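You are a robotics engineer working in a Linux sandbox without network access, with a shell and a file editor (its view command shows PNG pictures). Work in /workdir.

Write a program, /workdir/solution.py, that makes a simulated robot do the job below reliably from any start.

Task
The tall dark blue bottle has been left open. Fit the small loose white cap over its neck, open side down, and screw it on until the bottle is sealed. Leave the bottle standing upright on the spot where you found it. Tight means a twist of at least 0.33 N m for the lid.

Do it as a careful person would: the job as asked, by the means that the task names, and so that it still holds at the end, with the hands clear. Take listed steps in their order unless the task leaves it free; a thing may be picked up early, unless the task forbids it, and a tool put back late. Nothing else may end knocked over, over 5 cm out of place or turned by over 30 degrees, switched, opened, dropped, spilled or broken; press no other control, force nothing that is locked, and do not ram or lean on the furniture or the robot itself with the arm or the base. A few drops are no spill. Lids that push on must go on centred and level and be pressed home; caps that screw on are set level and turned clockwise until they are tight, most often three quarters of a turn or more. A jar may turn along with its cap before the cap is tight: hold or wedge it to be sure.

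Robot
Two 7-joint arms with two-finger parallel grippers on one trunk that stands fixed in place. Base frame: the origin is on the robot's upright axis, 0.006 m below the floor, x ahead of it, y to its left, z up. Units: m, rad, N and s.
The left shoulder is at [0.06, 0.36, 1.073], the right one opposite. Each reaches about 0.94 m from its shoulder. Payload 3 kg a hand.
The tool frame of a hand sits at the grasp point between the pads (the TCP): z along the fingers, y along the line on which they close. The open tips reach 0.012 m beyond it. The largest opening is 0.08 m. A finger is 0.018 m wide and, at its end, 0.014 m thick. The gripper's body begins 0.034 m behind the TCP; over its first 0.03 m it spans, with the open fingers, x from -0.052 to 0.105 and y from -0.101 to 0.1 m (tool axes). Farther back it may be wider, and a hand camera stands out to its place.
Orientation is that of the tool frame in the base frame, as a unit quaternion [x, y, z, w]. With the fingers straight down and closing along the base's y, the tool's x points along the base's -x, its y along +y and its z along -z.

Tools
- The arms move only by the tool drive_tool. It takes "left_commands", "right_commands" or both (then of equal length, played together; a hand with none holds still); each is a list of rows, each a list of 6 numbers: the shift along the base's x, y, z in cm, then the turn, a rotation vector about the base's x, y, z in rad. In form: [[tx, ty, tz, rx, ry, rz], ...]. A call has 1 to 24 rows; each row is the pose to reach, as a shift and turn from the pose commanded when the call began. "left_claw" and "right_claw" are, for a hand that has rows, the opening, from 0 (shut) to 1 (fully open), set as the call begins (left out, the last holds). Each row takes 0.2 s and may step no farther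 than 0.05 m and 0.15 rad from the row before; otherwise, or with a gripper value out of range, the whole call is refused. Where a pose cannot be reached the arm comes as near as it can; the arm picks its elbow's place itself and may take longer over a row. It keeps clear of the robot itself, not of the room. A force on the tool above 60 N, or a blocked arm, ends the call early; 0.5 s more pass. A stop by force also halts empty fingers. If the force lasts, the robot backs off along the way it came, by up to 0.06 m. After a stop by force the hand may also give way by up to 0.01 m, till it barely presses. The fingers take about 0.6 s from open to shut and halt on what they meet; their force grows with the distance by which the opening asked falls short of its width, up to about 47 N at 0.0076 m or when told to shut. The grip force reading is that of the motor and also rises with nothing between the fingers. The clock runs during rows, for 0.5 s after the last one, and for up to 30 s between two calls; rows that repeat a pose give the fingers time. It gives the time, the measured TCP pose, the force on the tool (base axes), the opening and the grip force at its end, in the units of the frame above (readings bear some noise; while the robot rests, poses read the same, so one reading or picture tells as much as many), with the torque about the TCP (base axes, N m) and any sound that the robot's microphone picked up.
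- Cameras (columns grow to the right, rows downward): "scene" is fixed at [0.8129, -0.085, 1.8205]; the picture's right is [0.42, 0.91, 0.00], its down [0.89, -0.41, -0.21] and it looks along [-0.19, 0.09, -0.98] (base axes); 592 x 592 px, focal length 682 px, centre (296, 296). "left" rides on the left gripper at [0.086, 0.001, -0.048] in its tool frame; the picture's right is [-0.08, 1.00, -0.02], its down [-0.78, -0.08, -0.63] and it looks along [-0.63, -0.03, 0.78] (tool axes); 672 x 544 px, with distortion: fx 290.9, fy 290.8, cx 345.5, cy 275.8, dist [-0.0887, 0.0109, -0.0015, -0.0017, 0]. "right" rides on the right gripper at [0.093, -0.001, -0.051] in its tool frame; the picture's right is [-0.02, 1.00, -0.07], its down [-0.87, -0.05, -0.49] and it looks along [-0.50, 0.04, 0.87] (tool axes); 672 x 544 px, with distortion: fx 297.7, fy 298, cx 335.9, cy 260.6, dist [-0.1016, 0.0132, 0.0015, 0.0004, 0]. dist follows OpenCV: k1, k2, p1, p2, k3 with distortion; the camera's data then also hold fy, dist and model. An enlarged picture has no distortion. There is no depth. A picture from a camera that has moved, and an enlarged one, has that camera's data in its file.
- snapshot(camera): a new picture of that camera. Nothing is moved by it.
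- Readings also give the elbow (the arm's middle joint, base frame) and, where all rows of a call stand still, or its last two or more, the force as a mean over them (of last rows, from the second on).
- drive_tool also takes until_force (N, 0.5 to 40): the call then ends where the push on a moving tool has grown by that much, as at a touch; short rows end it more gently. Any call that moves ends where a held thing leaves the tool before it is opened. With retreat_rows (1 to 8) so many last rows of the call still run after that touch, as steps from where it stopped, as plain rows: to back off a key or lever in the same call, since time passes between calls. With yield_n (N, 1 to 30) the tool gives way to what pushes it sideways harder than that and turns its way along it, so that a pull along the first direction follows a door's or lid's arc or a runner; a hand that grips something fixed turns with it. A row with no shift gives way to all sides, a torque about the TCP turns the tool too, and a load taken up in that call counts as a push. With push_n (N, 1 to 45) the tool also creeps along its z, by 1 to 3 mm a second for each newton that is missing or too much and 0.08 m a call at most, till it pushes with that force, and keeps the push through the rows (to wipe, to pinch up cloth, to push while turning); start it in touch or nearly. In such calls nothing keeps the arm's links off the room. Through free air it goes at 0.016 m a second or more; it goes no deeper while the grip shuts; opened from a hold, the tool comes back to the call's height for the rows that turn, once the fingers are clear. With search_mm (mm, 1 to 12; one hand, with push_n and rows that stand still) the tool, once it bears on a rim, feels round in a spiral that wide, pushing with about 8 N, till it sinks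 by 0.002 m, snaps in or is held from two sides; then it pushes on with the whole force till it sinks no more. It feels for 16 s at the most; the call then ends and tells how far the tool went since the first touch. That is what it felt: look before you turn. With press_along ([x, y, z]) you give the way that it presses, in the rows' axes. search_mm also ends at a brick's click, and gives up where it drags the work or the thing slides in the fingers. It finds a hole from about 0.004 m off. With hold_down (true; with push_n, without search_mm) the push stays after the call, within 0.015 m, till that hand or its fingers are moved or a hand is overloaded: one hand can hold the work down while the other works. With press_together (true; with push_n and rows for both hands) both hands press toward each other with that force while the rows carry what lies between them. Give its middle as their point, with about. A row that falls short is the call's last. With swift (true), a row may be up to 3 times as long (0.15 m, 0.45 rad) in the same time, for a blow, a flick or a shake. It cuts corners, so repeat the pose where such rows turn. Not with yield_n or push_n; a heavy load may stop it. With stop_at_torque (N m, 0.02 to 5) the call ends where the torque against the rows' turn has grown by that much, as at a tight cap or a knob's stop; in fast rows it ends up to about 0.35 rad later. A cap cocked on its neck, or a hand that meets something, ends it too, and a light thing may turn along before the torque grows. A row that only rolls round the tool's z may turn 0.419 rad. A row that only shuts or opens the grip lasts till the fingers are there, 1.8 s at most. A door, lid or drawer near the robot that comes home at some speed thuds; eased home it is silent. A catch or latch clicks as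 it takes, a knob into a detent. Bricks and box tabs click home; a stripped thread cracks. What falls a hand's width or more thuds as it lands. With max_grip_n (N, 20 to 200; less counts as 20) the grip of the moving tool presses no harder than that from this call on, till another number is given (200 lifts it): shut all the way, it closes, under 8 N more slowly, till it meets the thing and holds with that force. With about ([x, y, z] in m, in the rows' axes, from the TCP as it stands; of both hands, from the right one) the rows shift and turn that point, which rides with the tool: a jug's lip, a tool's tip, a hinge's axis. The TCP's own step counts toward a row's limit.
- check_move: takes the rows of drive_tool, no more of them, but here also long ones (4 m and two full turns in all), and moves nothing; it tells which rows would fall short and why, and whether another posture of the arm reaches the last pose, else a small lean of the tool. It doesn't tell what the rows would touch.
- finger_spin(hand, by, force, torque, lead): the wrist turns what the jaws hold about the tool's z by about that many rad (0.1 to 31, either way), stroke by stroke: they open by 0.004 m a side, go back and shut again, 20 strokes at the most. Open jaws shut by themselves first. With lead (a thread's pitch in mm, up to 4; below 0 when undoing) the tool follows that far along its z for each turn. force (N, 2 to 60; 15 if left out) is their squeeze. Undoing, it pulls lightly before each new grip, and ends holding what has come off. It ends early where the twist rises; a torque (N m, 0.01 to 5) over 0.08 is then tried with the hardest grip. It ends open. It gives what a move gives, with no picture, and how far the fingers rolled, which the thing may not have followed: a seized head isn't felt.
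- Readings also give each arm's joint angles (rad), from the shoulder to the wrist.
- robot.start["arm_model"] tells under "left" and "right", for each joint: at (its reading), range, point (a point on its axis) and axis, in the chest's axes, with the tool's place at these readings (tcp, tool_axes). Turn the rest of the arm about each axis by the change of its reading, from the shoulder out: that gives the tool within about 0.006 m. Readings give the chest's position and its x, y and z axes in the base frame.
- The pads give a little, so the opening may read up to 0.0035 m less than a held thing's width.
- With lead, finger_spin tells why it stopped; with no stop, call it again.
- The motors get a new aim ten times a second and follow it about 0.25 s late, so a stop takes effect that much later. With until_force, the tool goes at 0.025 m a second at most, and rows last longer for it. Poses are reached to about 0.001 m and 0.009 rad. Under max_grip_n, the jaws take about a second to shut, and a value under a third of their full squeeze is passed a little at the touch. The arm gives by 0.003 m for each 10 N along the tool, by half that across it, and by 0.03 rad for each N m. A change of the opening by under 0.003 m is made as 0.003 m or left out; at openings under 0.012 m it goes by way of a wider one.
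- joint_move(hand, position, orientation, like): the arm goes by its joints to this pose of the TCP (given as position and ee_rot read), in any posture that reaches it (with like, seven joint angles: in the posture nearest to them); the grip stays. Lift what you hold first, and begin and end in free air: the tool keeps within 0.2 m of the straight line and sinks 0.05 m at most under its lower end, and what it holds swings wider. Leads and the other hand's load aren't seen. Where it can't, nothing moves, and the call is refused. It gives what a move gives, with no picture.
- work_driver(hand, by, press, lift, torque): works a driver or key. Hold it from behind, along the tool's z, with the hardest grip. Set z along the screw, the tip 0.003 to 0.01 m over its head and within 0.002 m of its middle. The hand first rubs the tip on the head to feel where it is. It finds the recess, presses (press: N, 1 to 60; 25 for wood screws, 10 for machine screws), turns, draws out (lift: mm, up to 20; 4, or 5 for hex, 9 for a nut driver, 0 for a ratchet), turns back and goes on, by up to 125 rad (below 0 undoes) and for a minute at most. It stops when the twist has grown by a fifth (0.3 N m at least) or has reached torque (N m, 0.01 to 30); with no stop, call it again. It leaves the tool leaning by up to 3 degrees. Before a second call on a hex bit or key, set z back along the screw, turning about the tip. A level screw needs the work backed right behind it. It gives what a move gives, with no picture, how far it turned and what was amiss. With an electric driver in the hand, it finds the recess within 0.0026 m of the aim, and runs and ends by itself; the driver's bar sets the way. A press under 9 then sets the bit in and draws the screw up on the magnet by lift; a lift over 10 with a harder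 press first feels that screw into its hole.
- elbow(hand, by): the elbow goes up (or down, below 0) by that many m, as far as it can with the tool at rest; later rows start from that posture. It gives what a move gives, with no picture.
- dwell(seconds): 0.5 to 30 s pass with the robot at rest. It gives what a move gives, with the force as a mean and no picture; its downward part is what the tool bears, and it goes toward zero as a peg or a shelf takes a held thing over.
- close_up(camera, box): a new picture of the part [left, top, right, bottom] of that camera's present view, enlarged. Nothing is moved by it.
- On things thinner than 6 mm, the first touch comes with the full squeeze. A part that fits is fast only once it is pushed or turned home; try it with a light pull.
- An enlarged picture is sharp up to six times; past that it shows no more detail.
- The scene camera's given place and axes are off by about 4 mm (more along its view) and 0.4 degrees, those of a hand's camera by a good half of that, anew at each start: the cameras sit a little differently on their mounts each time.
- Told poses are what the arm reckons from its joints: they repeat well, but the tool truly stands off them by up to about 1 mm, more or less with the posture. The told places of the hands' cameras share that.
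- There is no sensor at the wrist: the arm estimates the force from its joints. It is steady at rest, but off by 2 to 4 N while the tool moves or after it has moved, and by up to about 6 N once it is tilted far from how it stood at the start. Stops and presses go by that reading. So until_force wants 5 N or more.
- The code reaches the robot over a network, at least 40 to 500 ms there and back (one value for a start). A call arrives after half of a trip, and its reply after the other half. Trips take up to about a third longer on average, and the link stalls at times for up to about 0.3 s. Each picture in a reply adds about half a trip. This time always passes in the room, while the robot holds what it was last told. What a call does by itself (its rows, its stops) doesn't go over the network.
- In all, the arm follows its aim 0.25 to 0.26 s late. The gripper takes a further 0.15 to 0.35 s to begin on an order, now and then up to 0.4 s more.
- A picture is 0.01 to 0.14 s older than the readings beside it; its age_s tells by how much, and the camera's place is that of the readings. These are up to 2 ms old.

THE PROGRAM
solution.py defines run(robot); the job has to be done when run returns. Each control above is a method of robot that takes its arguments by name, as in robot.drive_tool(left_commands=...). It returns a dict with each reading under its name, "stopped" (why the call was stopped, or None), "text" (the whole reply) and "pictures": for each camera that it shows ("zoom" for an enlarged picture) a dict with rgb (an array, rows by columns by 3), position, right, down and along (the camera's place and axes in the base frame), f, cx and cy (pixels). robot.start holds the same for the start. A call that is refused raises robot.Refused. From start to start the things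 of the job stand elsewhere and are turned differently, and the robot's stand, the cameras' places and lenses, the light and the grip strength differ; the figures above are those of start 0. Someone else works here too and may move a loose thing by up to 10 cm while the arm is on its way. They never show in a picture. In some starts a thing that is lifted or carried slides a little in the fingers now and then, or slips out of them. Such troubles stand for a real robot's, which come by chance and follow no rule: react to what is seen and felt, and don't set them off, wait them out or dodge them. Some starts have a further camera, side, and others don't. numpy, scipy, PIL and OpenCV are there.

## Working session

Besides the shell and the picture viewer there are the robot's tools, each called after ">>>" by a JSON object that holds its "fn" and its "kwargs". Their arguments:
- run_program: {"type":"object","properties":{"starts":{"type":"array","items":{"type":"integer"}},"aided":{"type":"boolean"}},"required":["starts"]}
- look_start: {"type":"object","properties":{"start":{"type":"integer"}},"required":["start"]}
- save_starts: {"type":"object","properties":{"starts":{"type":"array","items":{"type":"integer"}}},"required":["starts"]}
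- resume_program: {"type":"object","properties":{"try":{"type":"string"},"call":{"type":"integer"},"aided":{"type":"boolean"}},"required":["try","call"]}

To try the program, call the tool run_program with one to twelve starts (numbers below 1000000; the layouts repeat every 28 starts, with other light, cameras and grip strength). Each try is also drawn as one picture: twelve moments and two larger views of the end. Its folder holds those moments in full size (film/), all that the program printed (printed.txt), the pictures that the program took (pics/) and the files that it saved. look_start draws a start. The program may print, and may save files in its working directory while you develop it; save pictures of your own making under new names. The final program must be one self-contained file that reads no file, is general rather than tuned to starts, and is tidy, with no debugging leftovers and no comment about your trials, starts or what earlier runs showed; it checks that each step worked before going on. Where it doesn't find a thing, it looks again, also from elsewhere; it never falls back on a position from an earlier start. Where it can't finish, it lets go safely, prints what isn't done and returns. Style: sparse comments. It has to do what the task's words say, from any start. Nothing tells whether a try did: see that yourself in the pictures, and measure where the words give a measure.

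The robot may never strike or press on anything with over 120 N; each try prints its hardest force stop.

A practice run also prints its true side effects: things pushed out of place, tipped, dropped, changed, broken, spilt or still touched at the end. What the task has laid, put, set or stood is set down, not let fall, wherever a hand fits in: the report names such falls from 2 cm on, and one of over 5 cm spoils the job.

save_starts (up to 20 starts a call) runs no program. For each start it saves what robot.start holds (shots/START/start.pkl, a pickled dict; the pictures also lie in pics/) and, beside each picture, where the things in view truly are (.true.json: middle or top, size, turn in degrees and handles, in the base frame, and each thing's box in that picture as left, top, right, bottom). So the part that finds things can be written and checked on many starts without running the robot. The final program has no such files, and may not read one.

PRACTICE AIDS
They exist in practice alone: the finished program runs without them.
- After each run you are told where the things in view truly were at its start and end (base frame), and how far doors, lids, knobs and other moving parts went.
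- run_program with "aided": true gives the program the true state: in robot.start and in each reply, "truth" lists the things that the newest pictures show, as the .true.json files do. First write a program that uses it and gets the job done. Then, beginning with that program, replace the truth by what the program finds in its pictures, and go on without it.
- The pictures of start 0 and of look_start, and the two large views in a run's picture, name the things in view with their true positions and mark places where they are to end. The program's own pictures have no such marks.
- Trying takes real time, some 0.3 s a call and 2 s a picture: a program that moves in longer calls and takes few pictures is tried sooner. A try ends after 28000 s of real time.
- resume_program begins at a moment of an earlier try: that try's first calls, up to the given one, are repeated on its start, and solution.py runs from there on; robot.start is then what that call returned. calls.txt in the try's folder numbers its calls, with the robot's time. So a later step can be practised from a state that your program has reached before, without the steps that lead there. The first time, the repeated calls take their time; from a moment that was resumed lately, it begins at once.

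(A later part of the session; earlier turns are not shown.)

```bash
cd /workdir && ls dev runs && cat dev/build.sh && cat dev/p_vision.py
```

```text
dev:
a.png
b.png
build.sh
cam.py
k1.py
layouts.pkl
m1.py
m2.py
p_debug.py
p_job.py
p_motion.py
p_plan.py
p_vision.py
s0.png
s1.png
s2.png
sheet.py
shots.py
t1.py
t2.py
t3.py
t4.py
t5.py
t6.py
x1.py
x2.py
x3.py
x4.py
x5.py

runs:
003_start0
004_start2
005_start4
006_start4
007_start4
008_start19
008_start33
008_start5
009_start4
010_start0
010_start13
010_start7
cd /workdir/dev
if [ "$1" = final ]; then cat p_vision.py p_motion.py p_plan.py p_job.py | grep -v '#DBG' > ../solution.py
else cat p_vision.py p_motion.py p_plan.py p_job.py $1 p_debug.py > ../solution.py; fi
python3 -m py_compile ../solution.py
"""Screws the loose white cap onto the dark blue bottle and leaves the bottle where it stood."""
from collections import namedtuple

import cv2
import numpy as np
from scipy import ndimage
from scipy.optimize import least_squares
from scipy.spatial.transform import Rotation

UP = np.array([0.0, 0.0, 1.0])
HANDS = ("left", "right")

# Nominal shapes; places, heights and the exact sizes are measured.
BENCH_GUESS = 0.745
BOTTLE_PROFILE = np.array([  # height, radius
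    [0.0, 0.033], [0.004, 0.0347], [0.186, 0.0347], [0.194, 0.0336], [0.200, 0.0311],
    [0.222, 0.0178], [0.227, 0.016], [0.248, 0.016]])
BOTTLE_H, BOTTLE_R, NECK_R = 0.248, 0.035, 0.016
LABEL_BAND = (0.058, 0.180)
COLLAR_R, COLLAR_TOP, COLLAR_FOOT = 0.0192, -0.0155, -0.0172  # heights count from the mouth
CAP_H, CAP_R = 0.0155, 0.019
PAD_CORNER = np.array([0.010, 0.0091, -0.0047])  # tool axes; y counts from the pad's face


def unit(v):
    v = np.asarray(v, float)
    return v / np.maximum(np.linalg.norm(v, axis=-1, keepdims=True), 1e-12)


def heading(yaw):
    yaw = np.asarray(yaw, float)
    return np.stack([np.cos(yaw), np.sin(yaw), np.zeros_like(yaw)], -1)


def bearing(v):
    return np.arctan2(v[..., 1], v[..., 0])


def apart(a, b):
    return np.linalg.norm((np.asarray(a) - b)[..., :2], axis=-1)


def turn(vector):
    return Rotation.from_rotvec(vector).as_matrix()


def turn_between(a, b):
    return Rotation.from_matrix(b @ a.T).as_rotvec()


class View:
    """A picture with its camera; mount corrects the camera's place and turn, in its own axes."""

    def __init__(self, picture, mount=np.zeros(6), gain=1.0):
        self.rgb = (np.asarray(picture["rgb"]) * np.asarray(gain)).astype(np.float32)
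        u, _, vt = np.linalg.svd(np.array([picture[k] for k in ("right", "down", "along")], float))
        self.place = np.asarray(picture["position"], float) + mount[:3] @ u @ vt
        self.axes = turn(mount[3:]) @ u @ vt
        self.focal = np.array([picture["f"], picture.get("fy", picture["f"])], float)
        self.centre = np.array([picture["cx"], picture["cy"]], float) - 0.5
        self.dist = np.asarray(picture.get("dist", np.zeros(5)), float)
        self.size = np.array(self.rgb.shape[1::-1])

    def distort(self, n):
        k1, k2, p1, p2, k3 = self.dist
        x, y = n[..., 0], n[..., 1]
        rr = np.minimum(x * x + y * y, 3.0)
        g = 1 + rr * (k1 + rr * (k2 + rr * k3))
        return np.stack([x * g + 2 * p1 * x * y + p2 * (rr + 2 * x * x),
                         y * g + 2 * p2 * x * y + p1 * (rr + 2 * y * y)], -1)

    def project(self, points):
        q = (np.asarray(points) - self.place) @ self.axes.T
        n = np.clip(q[..., :2] / np.maximum(q[..., 2:], 1e-6), -5, 5)
        return self.distort(n) * self.focal + self.centre

    def on_plane(self, pixels, z):
        seen = (np.asarray(pixels, float) - self.centre) / self.focal
        n = seen.copy()
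        for _ in range(20):
            n += seen - self.distort(n)
        rays = np.concatenate([n, np.ones_like(n[..., :1])], -1) @ self.axes
        return self.place + rays * (z - self.place[2]) / np.minimum(rays[..., 2:], -1e-3)

    def shows(self, pixels, margin=1):
        return np.all((pixels >= margin) & (pixels <= self.size - 1 - margin), axis=-1)

    def channels(self, blur=0.7):
        return np.moveaxis(cv2.GaussianBlur(self.rgb, (0, 0), blur), 2, 0)

    def indigo(self):
        r, g, b = self.channels()
        return np.clip((b - g - np.abs(r - g)) / (np.maximum(b, g) + 10) / 0.35, -0.3, 1)

    def green(self):
        r, g, b = self.channels(1.0)
        return ((g - r) / (g + 10) > 0.25) & (b < 1.45 * g)

    def white(self):
        return self.channels(0.5).min(0)


def sample(image, pixels):
    flat = pixels.reshape(-1, 2)
    values = ndimage.map_coordinates(image.astype(np.float32), flat.T[::-1], order=1, mode="nearest")
    return values.reshape(pixels.shape[:-1])


def find_edges(view, image, points, outward, reach):
    """Finds where image falls most steeply within reach (m) of each point, going outward."""
    pixels = view.project(points)
    sight = unit(points - view.place)
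    along = unit(np.cross(sight, outward))
    tangent = unit(view.project(points + 1e-4 * along) - pixels)
    normal = np.stack([tangent[:, 1], -tangent[:, 0]], -1)
    scale = np.sum((view.project(points + 1e-4 * np.cross(along, sight)) - pixels) * normal, -1) / 1e-4
    normal *= np.where(scale < 0, -1, 1)[:, None]
    span = np.clip(np.abs(scale) * reach, 2.5, 70)
    steps = np.arange(-np.ceil(span.max()) - 2, np.ceil(span.max()) + 2.1, 0.5)
    lines = pixels[:, None] + steps[:, None] * normal[:, None]
    fall = -ndimage.gaussian_filter1d(sample(image, lines), 1.6, axis=1, order=1) * 7
    usable = (np.abs(steps) <= span[:, None]) & view.shows(lines, 2)
    best = np.argmax(np.where(usable, fall * (1 - 0.3 * (steps / span[:, None]) ** 2), -1e9), 1)
    best = np.clip(best, 1, len(steps) - 2)
    rows = np.arange(len(points))
    before, peak, after = (fall[rows, best + k] for k in (-1, 0, 1))
    offset = steps[best] + 0.25 * np.clip((after - before) / np.maximum(2 * peak - before - after, 1e-9), -1, 1)
    real = usable[rows, best] & (peak >= before) & (peak >= after) & view.shows(pixels, 2)
    return pixels + offset[:, None] * normal, normal, np.where(real, peak, 0)


def fit_outlines(cues, guess, spread, reaches):
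    """Fits parameters so that outlines lie on picture edges.

    A cue is (view, image, least fall, outline); outline(parameters, camera place) gives points and the
    outward normals of the planes of sight through them. Returns the parameters and each cue's matched share.
    """
    guess, spread = np.asarray(guess, float), np.asarray(spread, float)
    z = np.zeros(len(guess))

    def misses(z):
        return [np.sum((view.project(outline(guess + z * spread, view.place)[0]) - at) * normal, -1)[fall > least]
                for (view, _, least, outline), (at, normal, fall) in zip(cues, edges)]

    def cost(z):
        e = np.concatenate(misses(z)) / soft
        return np.r_[np.sign(e) * np.sqrt(np.log1p(e * e)), z]

    for reach in reaches:
        edges = [find_edges(view, image, *outline(guess + z * spread, view.place), reach)
                 for view, image, _, outline in cues]
        for _ in range(2):
            soft = max(0.7, np.median(np.abs(np.concatenate(misses(z) + [[0]]))))
            z = least_squares(cost, z, diff_step=None, max_nfev=12, method="trf").x
    shares = [np.sum(np.abs(e) < 1.5) / len(edge[0]) for e, edge in zip(misses(z), edges)]
    return guess + z * spread, np.array(shares)


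def line_normals(points, direction, outward, eye):
    n = unit(np.cross(points - eye, direction))
    return n * np.sign(np.sum(n * outward, -1, keepdims=True))


def calibrate(picture, tcp, axes, opening):
    """Finds a hand camera's true place and its colour cast from the fingers that it shows."""
    view = View(picture)
    points, directions, outward, whites = [], [], [], []
    for side in (-1, 1):
        corner = (PAD_CORNER + [0, opening / 2, 0]) * [1, side, 1]
        for way in ([0, 0, 1], [-1, 0, 0]):
            for length in np.linspace(0.003, 0.014, 14):
                points.append(corner + length * np.array(way))
                directions.append(way)
                outward.append([0, -side, 0])
        whites += [corner + [0, side * 0.0025, length] for length in np.linspace(0.003, 0.013, 10)]
        whites += [corner + [-length, side * 0.003, -0.005] for length in np.linspace(0.004, 0.014, 10)]
    points, whites = (tcp + np.array(p) @ axes.T for p in (points, whites))
    normals = line_normals(points, np.array(directions) @ axes.T, np.array(outward) @ axes.T, view.place)

    def as_told(p, mount):
        return view.place + ((p - view.place) @ view.axes.T - mount[:3]) @ turn(mount[3:]).T @ view.axes

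    cue = (view, view.channels(0.5).mean(0), 25, lambda mount, eye: (as_told(points, mount), normals))
    mount, share = fit_outlines([cue], np.zeros(6), [0.004] * 3 + [0.003] * 3, (0.007, 0.003, 0.001))
    pixels = view.project(as_told(whites, mount))
    colours = np.stack([sample(c, pixels) for c in view.channels(1.0)], -1) + 1
    unclipped = colours.max(1) < 250
    colours = colours[unclipped] if unclipped.sum() >= 5 else colours
    gain = np.median(colours.mean(1, keepdims=True) / colours, 0)
    return mount, gain, share[0]


def arc(radius, height, angles, eye, outward):
    """Points of a level circle round the z axis, with the normals of their planes of sight."""
    points = radius * heading(angles) + height * UP
    way = outward[0] * heading(angles) + outward[1] * UP
    return points, line_normals(points, heading(angles + np.pi / 2), way, eye)


def flanks(heights, radii, slopes, eye):
    """Both silhouette lines of a body of revolution round the z axis."""
    half = np.arccos(np.clip((radii + slopes * (eye[2] - heights)) / np.hypot(*eye[:2]), -1, 1))
    ways = [heading(bearing(eye) + side * half) for side in (-1, 1)]
    return (np.vstack([radii[:, None] * w + heights[:, None] * UP for w in ways]),
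            unit(np.vstack([w - slopes[:, None] * UP for w in ways])))


def placed(shape):
    """Makes an outline from a shape; its parameters are place (3), lean (2) and relative size."""
    def outline(x, eye):
        axes = turn([x[3], x[4], 0])
        points, normals = (np.vstack(p) for p in zip(*shape((eye - x[:3]) @ axes / x[5])))
        return x[:3] + x[5] * points @ axes.T, normals @ axes.T
    return outline


def bottle_shape(eye):
    heights = np.r_[np.linspace(0.007, LABEL_BAND[0], 14), np.linspace(LABEL_BAND[1], 0.19, 5),
                    np.linspace(0.203, 0.218, 4), np.linspace(0.238, 0.246, 4)]
    radii = np.interp(heights, *BOTTLE_PROFILE.T)
    slopes = (np.interp(heights + 1e-3, *BOTTLE_PROFILE.T) - radii) / 1e-3
    fan = bearing(eye) + np.linspace(-1.2, 1.2, 14)
    return [flanks(heights, radii, slopes, eye),
            arc(0.034, 0.001, fan, eye, (0, -1)),
            arc(NECK_R, BOTTLE_H, fan[::2] + (np.pi if eye[2] > BOTTLE_H else 0), eye, (0, 1))]


def cap_shape(eye):
    """The cap's silhouette, round its middle."""
    near = CAP_H / 2 * np.sign(eye[2])
    half = np.arccos(min(CAP_R / np.hypot(*eye[:2]), 0.9))
    face_seen = abs(eye[2]) > CAP_H / 2
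    front = bearing(eye) + np.linspace(-half, half, 24)[1:-1]
    back = bearing(eye) + np.linspace(half, 2 * np.pi - half, 24)[1:-1]
    return [arc(CAP_R, -near, front, eye, (0.1, -np.sign(near))),
            arc(CAP_R, near, back if face_seen else front, eye, (0.1 * face_seen, np.sign(near))),
            flanks(np.linspace(-0.3, 0.3, 3) * CAP_H, np.full(3, CAP_R), np.zeros(3), eye)]


def collar_shape(eye):
    """The near edges of the white collar, round the middle of the bottle's mouth."""
    fan = np.linspace(-1, 1, 30)
    return [arc(COLLAR_R, COLLAR_FOOT, bearing(eye) + 1.55 * fan, eye, (1, 0)),
            arc(NECK_R, COLLAR_TOP, bearing(eye) + 1.3 * fan, eye, (-1, 0))]


def spot_bottle(views, bench_z, near=None):
    """The foot point at which the views best show a slim, upright, dark blue body."""
    x, y = np.meshgrid(np.arange(0.2, 1.15, 0.008), np.arange(-1.0, 1.0, 0.008))
    feet = np.stack([x.ravel(), y.ravel(), np.full(x.size, bench_z)], -1)
    feet = feet[apart(feet, 0) > 0.45 if near is None else apart(feet, near) < 0.16]
    axis = feet[:, None] + np.array([0.008, 0.025, 0.042, 0.058, 0.18, 0.195, 0.21])[:, None] * UP
    score = np.zeros(len(feet))
    for view in views:
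        blue = np.clip(view.indigo() * 2 - 0.6, 0, 1)
        aside = 1.5 * BOTTLE_R * unit(np.cross(feet - view.place, UP))[:, None]
        inner, left, right = (sample(blue, p) * view.shows(p)
                              for p in map(view.project, (axis, axis + aside, axis - aside)))
        score += np.maximum(np.mean(inner - 0.6 * (left + right), 1), 0)
    peak = (score >= 0.93 * score.max()) & (apart(feet, feet[np.argmax(score)]) < 0.07)
    return feet[peak].mean(0), score.max()


def spot_caps(view, bench_z):
    """Middles of pale blobs of the cap's size that lie on green, each with a weight."""
    green, white = view.green(), view.white()
    pale = ~green & (view.indigo() < 0.45) & (white > 45)
    count, labels, boxes, middles = cv2.connectedComponentsWithStats(
        cv2.morphologyEx(pale.astype(np.uint8), cv2.MORPH_OPEN, np.ones((3, 3), np.uint8)))
    found = []
    for k in range(1, count):
        if not 20 < boxes[k, 4] < 40000:
            continue
        middle = view.on_plane(middles[k], bench_z + CAP_H / 2)
        if not 0.4 < apart(middle, 0) < 1.3:
            continue
        rim = view.project(placed(cap_shape)(np.r_[middle, 0, 0, 1], view.place)[0])
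        ratio = boxes[k, 4] / max(cv2.contourArea(cv2.convexHull(rim.astype(np.float32))), 1)
        around = middles[k] + 1.35 * (rim - middles[k]) + 2 * unit(rim - middles[k])
        on_green = np.mean(sample(green, around))
        bright = np.percentile(white[labels == k], 80) / (np.median(sample(white, around)) + 10)
        if 0.45 < ratio < 1.9 and on_green > 0.55 and bright > 1.8:
            found.append((middle, on_green * min(ratio, 1.2 / ratio, 1)))
    return found


def fit_bottle(views, foot, z_spread, lean_spread=1e-4):
    cues = [(view, view.indigo(), 0.4, placed(bottle_shape)) for view in views]
    spread = [0.015, 0.015, z_spread, lean_spread, lean_spread, 0.002]
    return fit_outlines(cues, np.r_[foot, 0, 0, 1], spread, (0.022, 0.012, 0.005, 0.003))


def fit_white(views, shape, guess, spread, reaches):
    cues = [(view, np.sqrt(view.white() + 20), 1.2, placed(shape)) for view in views]
    return fit_outlines(cues, guess, spread, reaches)


class Bench:
    """Where the green bench top has been seen, on a grid over the base's x and y."""

    CORNER, CELL, CELLS = np.array([-0.2, -1.3]), 0.01, (170, 260)

    def __init__(self):
        self.seen = np.zeros(self.CELLS, np.uint8)
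        self.points = self.CORNER + self.CELL * np.moveaxis(np.indices(self.CELLS), 0, 2)
        self.depth = np.zeros(self.CELLS)

    def add(self, views, z):
        for view in views:
            pixels = view.project(np.dstack([self.points, np.full(self.CELLS, z)]))
            green = (sample(view.green(), pixels) > 0.5) & view.shows(pixels)
            self.seen |= ndimage.binary_opening(green, np.ones((4, 4)))
        disc = cv2.getStructuringElement(cv2.MORPH_ELLIPSE, (15, 15))
        top = ndimage.binary_fill_holes(cv2.morphologyEx(self.seen, cv2.MORPH_CLOSE, disc))
        self.depth = (ndimage.distance_transform_edt(top) - 0.5) * self.CELL

    def margin(self, points):
        return sample(self.depth.T, (np.asarray(points)[..., :2] - self.CORNER) / self.CELL)

    def spots(self, z, margin):
        xy = self.points[(self.depth >= margin) & (apart(self.points, 0) < 1.1)]
        return np.column_stack([xy, np.full(len(xy), z)])
```

```bash
cd /workdir && cat dev/p_motion.py dev/p_plan.py
```

```text
def pointing_down(yaw, lean=0.0):
    """Tool axes with the fingers down, tipped by lean toward yaw, and the camera on the other side."""
    x, z = -heading(yaw), -UP
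    y = np.cross(z, x)
    return turn(-lean * y) @ np.column_stack([x, y, z])


def pointing_level(yaw):
    """Tool axes with the fingers level and the camera on top."""
    z = heading(yaw)
    return np.column_stack([UP, np.cross(z, UP), z])


class Setback(Exception):
    """A step that did not work."""


class Rig:
    """The robot, with its latest readings and its calibrated cameras."""

    def __init__(self, robot):
        self.robot = robot
        self.now = robot.start
        self.lenses = {}

    def call(self, control, **arguments):
        self.now = getattr(self.robot, control)(**arguments)
        return self.now

    def place(self, hand):
        return np.array(self.now[hand + "_position"], float)

    def axes(self, hand):
        return Rotation.from_quat(self.now[hand + "_ee_rot"]).as_matrix()

    def opening(self, hand):
        return self.now[hand + "_opening"]

    def force(self, hand):
        return np.array(self.now[hand + "_ft_force"], float)

    def view(self, camera, picture):
        if camera in HANDS and camera not in self.lenses:
            mount, gain, share = calibrate(picture, self.place(camera), self.axes(camera), self.opening(camera))
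            if share > 0.6:
                self.lenses[camera] = mount, gain
        return View(picture, *self.lenses.get(camera, ()))

    def look(self, camera):
        return self.view(camera, self.robot.snapshot(camera=camera)["pictures"][camera])

    def drive(self, hand, rows, claw=None, **options):
        if claw is not None:
            options[hand + "_claw"] = float(np.clip(claw / 0.08, 0, 1))
        rows = (np.asarray(rows, float) * [100, 100, 100, 1, 1, 1]).tolist()
        return self.call("drive_tool", **{hand + "_commands": rows}, **options)["stopped"]

    def move(self, hand, place, axes=None, speed=0.15, spin=0.45, **options):
        """Goes straight to a pose with eased ends; returns why it stopped early, if it did."""
        while True:
            roll = np.zeros(3) if axes is None else turn_between(self.axes(hand), axes)
            way = np.r_[place - self.place(hand), roll]
            steps = max(np.linalg.norm(way[:3]) / speed, np.linalg.norm(roll) / spin) / 0.2
            legs = int(steps / 21) + 1
            pace = np.r_[0.5, np.ones(int(steps / legs)), 0.5, 0]
            stopped = self.drive(hand, np.cumsum(pace)[:, None] / pace.sum() * way / legs, **options)
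            if stopped or legs == 1:
                return stopped

    def grip(self, hand, opening, force=200):
        self.drive(hand, np.zeros((6, 6)), claw=opening, max_grip_n=force)
        return self.opening(hand)


SIDE = {"left": 1, "right": -1}
OTHER = {"left": "right", "right": "left"}
SHOULDER = {hand: np.array([0.06, 0.36 * side, 1.073]) for hand, side in SIDE.items()}
ARM_SPAN, WRIST_BACK, WRIST_ASIDE = 0.719, 0.207, 0.088
HOLD_HEIGHT, HOLD_DEPTH = 0.10, 0.0045  # TCP above the bench; bottle's axis ahead of the TCP
CAP_DEPTH = 0.007  # cap's middle ahead of the TCP
CLEAR_HEIGHT = 0.32  # a TCP this far above the bench passes over the bottle

# Discs that cover the bottle and the arm that holds it: ahead, aside, radius.
HOLDER_DISCS = np.array([
    [0, 0, 0.036], [-0.015, 0.045, 0.025], [-0.015, -0.045, 0.025], [-0.067, 0.07, 0.042],
    [-0.067, -0.07, 0.042], [-0.13, 0, 0.08], [-0.22, 0, 0.11], [-0.33, 0, 0.12]])

Plan = namedtuple("Plan", "cost capper mover work_spot cap_spot side_spot", defaults=(None, None))


def spare_reach(hand, place, fingers):
    """How much the arm could still stretch with the TCP at place and the fingers pointing that way."""
    v = place - WRIST_BACK * fingers - SHOULDER[hand]
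    along = np.sum(v * fingers, -1)
    across = np.sqrt(np.maximum(np.sum(v * v, -1) - along ** 2, 0))
    return ARM_SPAN - np.hypot(along, across - WRIST_ASIDE)


def hold_yaw(hand, foot):
    return bearing(foot - SHOULDER[hand]) - 0.3 * SIDE[hand]


def spare_for_bottle(hand, foot):
    spare = spare_reach(hand, foot + HOLD_HEIGHT * UP, heading(hold_yaw(hand, foot)))
    return np.minimum(spare, apart(foot, SHOULDER[hand]) - 0.52)


def spare_from_above(hand, place):
    return np.minimum(spare_reach(hand, place, -UP), apart(place, SHOULDER[hand]) - 0.30)


def off_route(point, start, end):
    way, offset = (end - start)[..., :2], (point - start)[..., :2]
    part = np.clip(np.sum(way * offset, -1) / (np.sum(way * way, -1) + 1e-12), 0, 1)
    return apart(offset, part[..., None] * way)


def obstacles(foot, holder=None):
    if holder is None:
        return [(foot, HOLDER_DISCS[0, 2])]
    yaw = hold_yaw(holder, foot)
    return [(foot + a * heading(yaw) + b * heading(yaw + np.pi / 2), r) for a, b, r in HOLDER_DISCS]


def room_for_hand(hand, cap, yaw, discs):
    """The least gap between the discs and a hand that points down at the cap."""
    back = heading(bearing(SHOULDER[hand] - cap))
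    gaps = [1.0]
    for middle, radius in discs:
        x, y = (np.sum((cap - middle) * heading(yaw + a), -1) for a in (0, np.pi / 2))
        body = np.hypot(np.maximum(np.abs(x) - 0.052, 0), np.maximum(np.abs(y) - 0.102, 0))
        camera = np.hypot(x - 0.09, y) - 0.032
        wrist = [apart(cap + d * back, middle) - r for d, r in ((0, 0.075), (0.1, 0.125), (0.2, 0.12))]
        gaps += [gap - radius for gap in (body, camera, *wrist)]
    return np.min(np.broadcast_arrays(*gaps), axis=0)


def choose_pick(hand, cap, discs, may_lean):
    """Yaw and lean for taking the cap off the bench, or None."""
    ahead = bearing(cap - SHOULDER[hand])
    options = [(ahead + SIDE[hand] * a, 0.0) for a in np.arange(-1.6, 1.61, 0.2)]
    if may_lean:
        options += [(ahead, 0.18), (ahead, 0.35), (ahead - SIDE[hand] * np.pi, -0.6)]
    scored = []
    for yaw, lean in options:
        room = room_for_hand(hand, cap, yaw, discs)
        if room > 0.008 and spare_reach(hand, cap, pointing_down(yaw, lean)[:, 2]) > 0.012:
            scored.append((min(room, 0.06) - 0.01 * abs(yaw - ahead) - abs(lean), yaw, lean))
    return max(scored)[1:] if scored else None


def bottle_mover(foot, preferred):
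    """The hand that can take the bottle at this place."""
    if spare_for_bottle(preferred, foot) > 0.016:
        return preferred
    return max(HANDS, key=lambda hand: spare_for_bottle(hand, foot))


def passes_cap(cap, foot, spots):
    return off_route(cap, foot, spots) > min(0.075, apart(cap, foot) - 0.001)


def cheapest(spots, cost, allowed):
    cost = np.where(allowed, cost, np.inf)
    return spots[np.argmin(cost)], cost.min()


def plans_for(capper, bench, foot, cap):
    """Ways to a work spot that both arms reach: directly, with the cap put aside, or with the bottle first."""
    holder = OTHER[capper]
    mover = bottle_mover(foot, holder)
    spots = np.vstack([foot, bench.spots(foot[2], 0.07)])
    travel = apart(spots, foot)
    inland = np.minimum(bench.margin(spots), 0.14)
    above = spare_from_above(capper, spots + (BOTTLE_H + 0.05) * UP)
    beside = np.minimum(spare_for_bottle(holder, spots), spare_for_bottle(mover, spots))
    reached = (above > 0.014) & (beside > 0.022)
    cost = (0.6 * travel + 0.06 * (travel > 0) + 0.15 * (mover != holder) - inland
            - 2 * np.minimum(above, 0.035) - 2 * np.minimum(beside, 0.045))
    work_spot, base = cheapest(spots, cost, reached)
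    if cap is None:
        yield Plan(base, capper, mover, work_spot)
        return

    ahead = bearing(cap - SHOULDER[capper])
    room = np.max([room_for_hand(capper, cap, ahead + a, obstacles(spots, holder))
                   for a in np.arange(-1.6, 1.61, 0.4)], 0)
    if spare_reach(capper, cap, -UP) > 0.02:
        spot, direct = cheapest(spots, cost, reached & (room > 0.025) & passes_cap(cap, foot, spots))
        yield Plan(direct, capper, mover, spot)

    places = spots + (cap[2] - foot[2]) * UP
    room = room_for_hand(capper, places, bearing(places - SHOULDER[capper]), obstacles(work_spot, holder))
    handy = (room > 0.045) & (off_route(places, foot, work_spot) > 0.1) & (spare_from_above(capper, places) > 0.05)
    effort = base + 0.2 + 0.4 * apart(places, cap) - inland
    parts = np.linspace(0, 1, 11)
    pick = choose_pick(capper, cap, obstacles(foot), True)
    if pick:
        room = np.min([room_for_hand(capper, cap + p * (places - cap), pick[0], obstacles(foot)) - 0.02 * p
                       for p in parts], 0)
        place, total = cheapest(places, effort + 0.3 * abs(pick[1]), handy & (room > 0.014))
        yield Plan(total, capper, mover, work_spot, place)
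    pick = choose_pick(capper, cap, [], True)
    if pick:
        place, total = cheapest(places, effort + 0.3 * abs(pick[1]), handy)
        room = np.min([room_for_hand(capper, cap + p * (place - cap), pick[0], obstacles(spots)) for p in parts], 0)
        allowed = (room > 0.045) & (spare_for_bottle(mover, spots) > 0.035) & passes_cap(cap, foot, spots)
        spot, total = cheapest(spots, total + 0.25 + 0.6 * (travel + apart(spots, work_spot)) - inland, allowed)
        yield Plan(total, capper, mover, work_spot, place, spot)


def plan_work(bench, foot, cap):
    plans = [p for hand in HANDS for p in plans_for(hand, bench, foot, cap) if np.isfinite(p.cost)]
    if not plans:
        raise Setback("the arms cannot reach the bottle and the cap")
    return min(plans, key=lambda p: p.cost)
```

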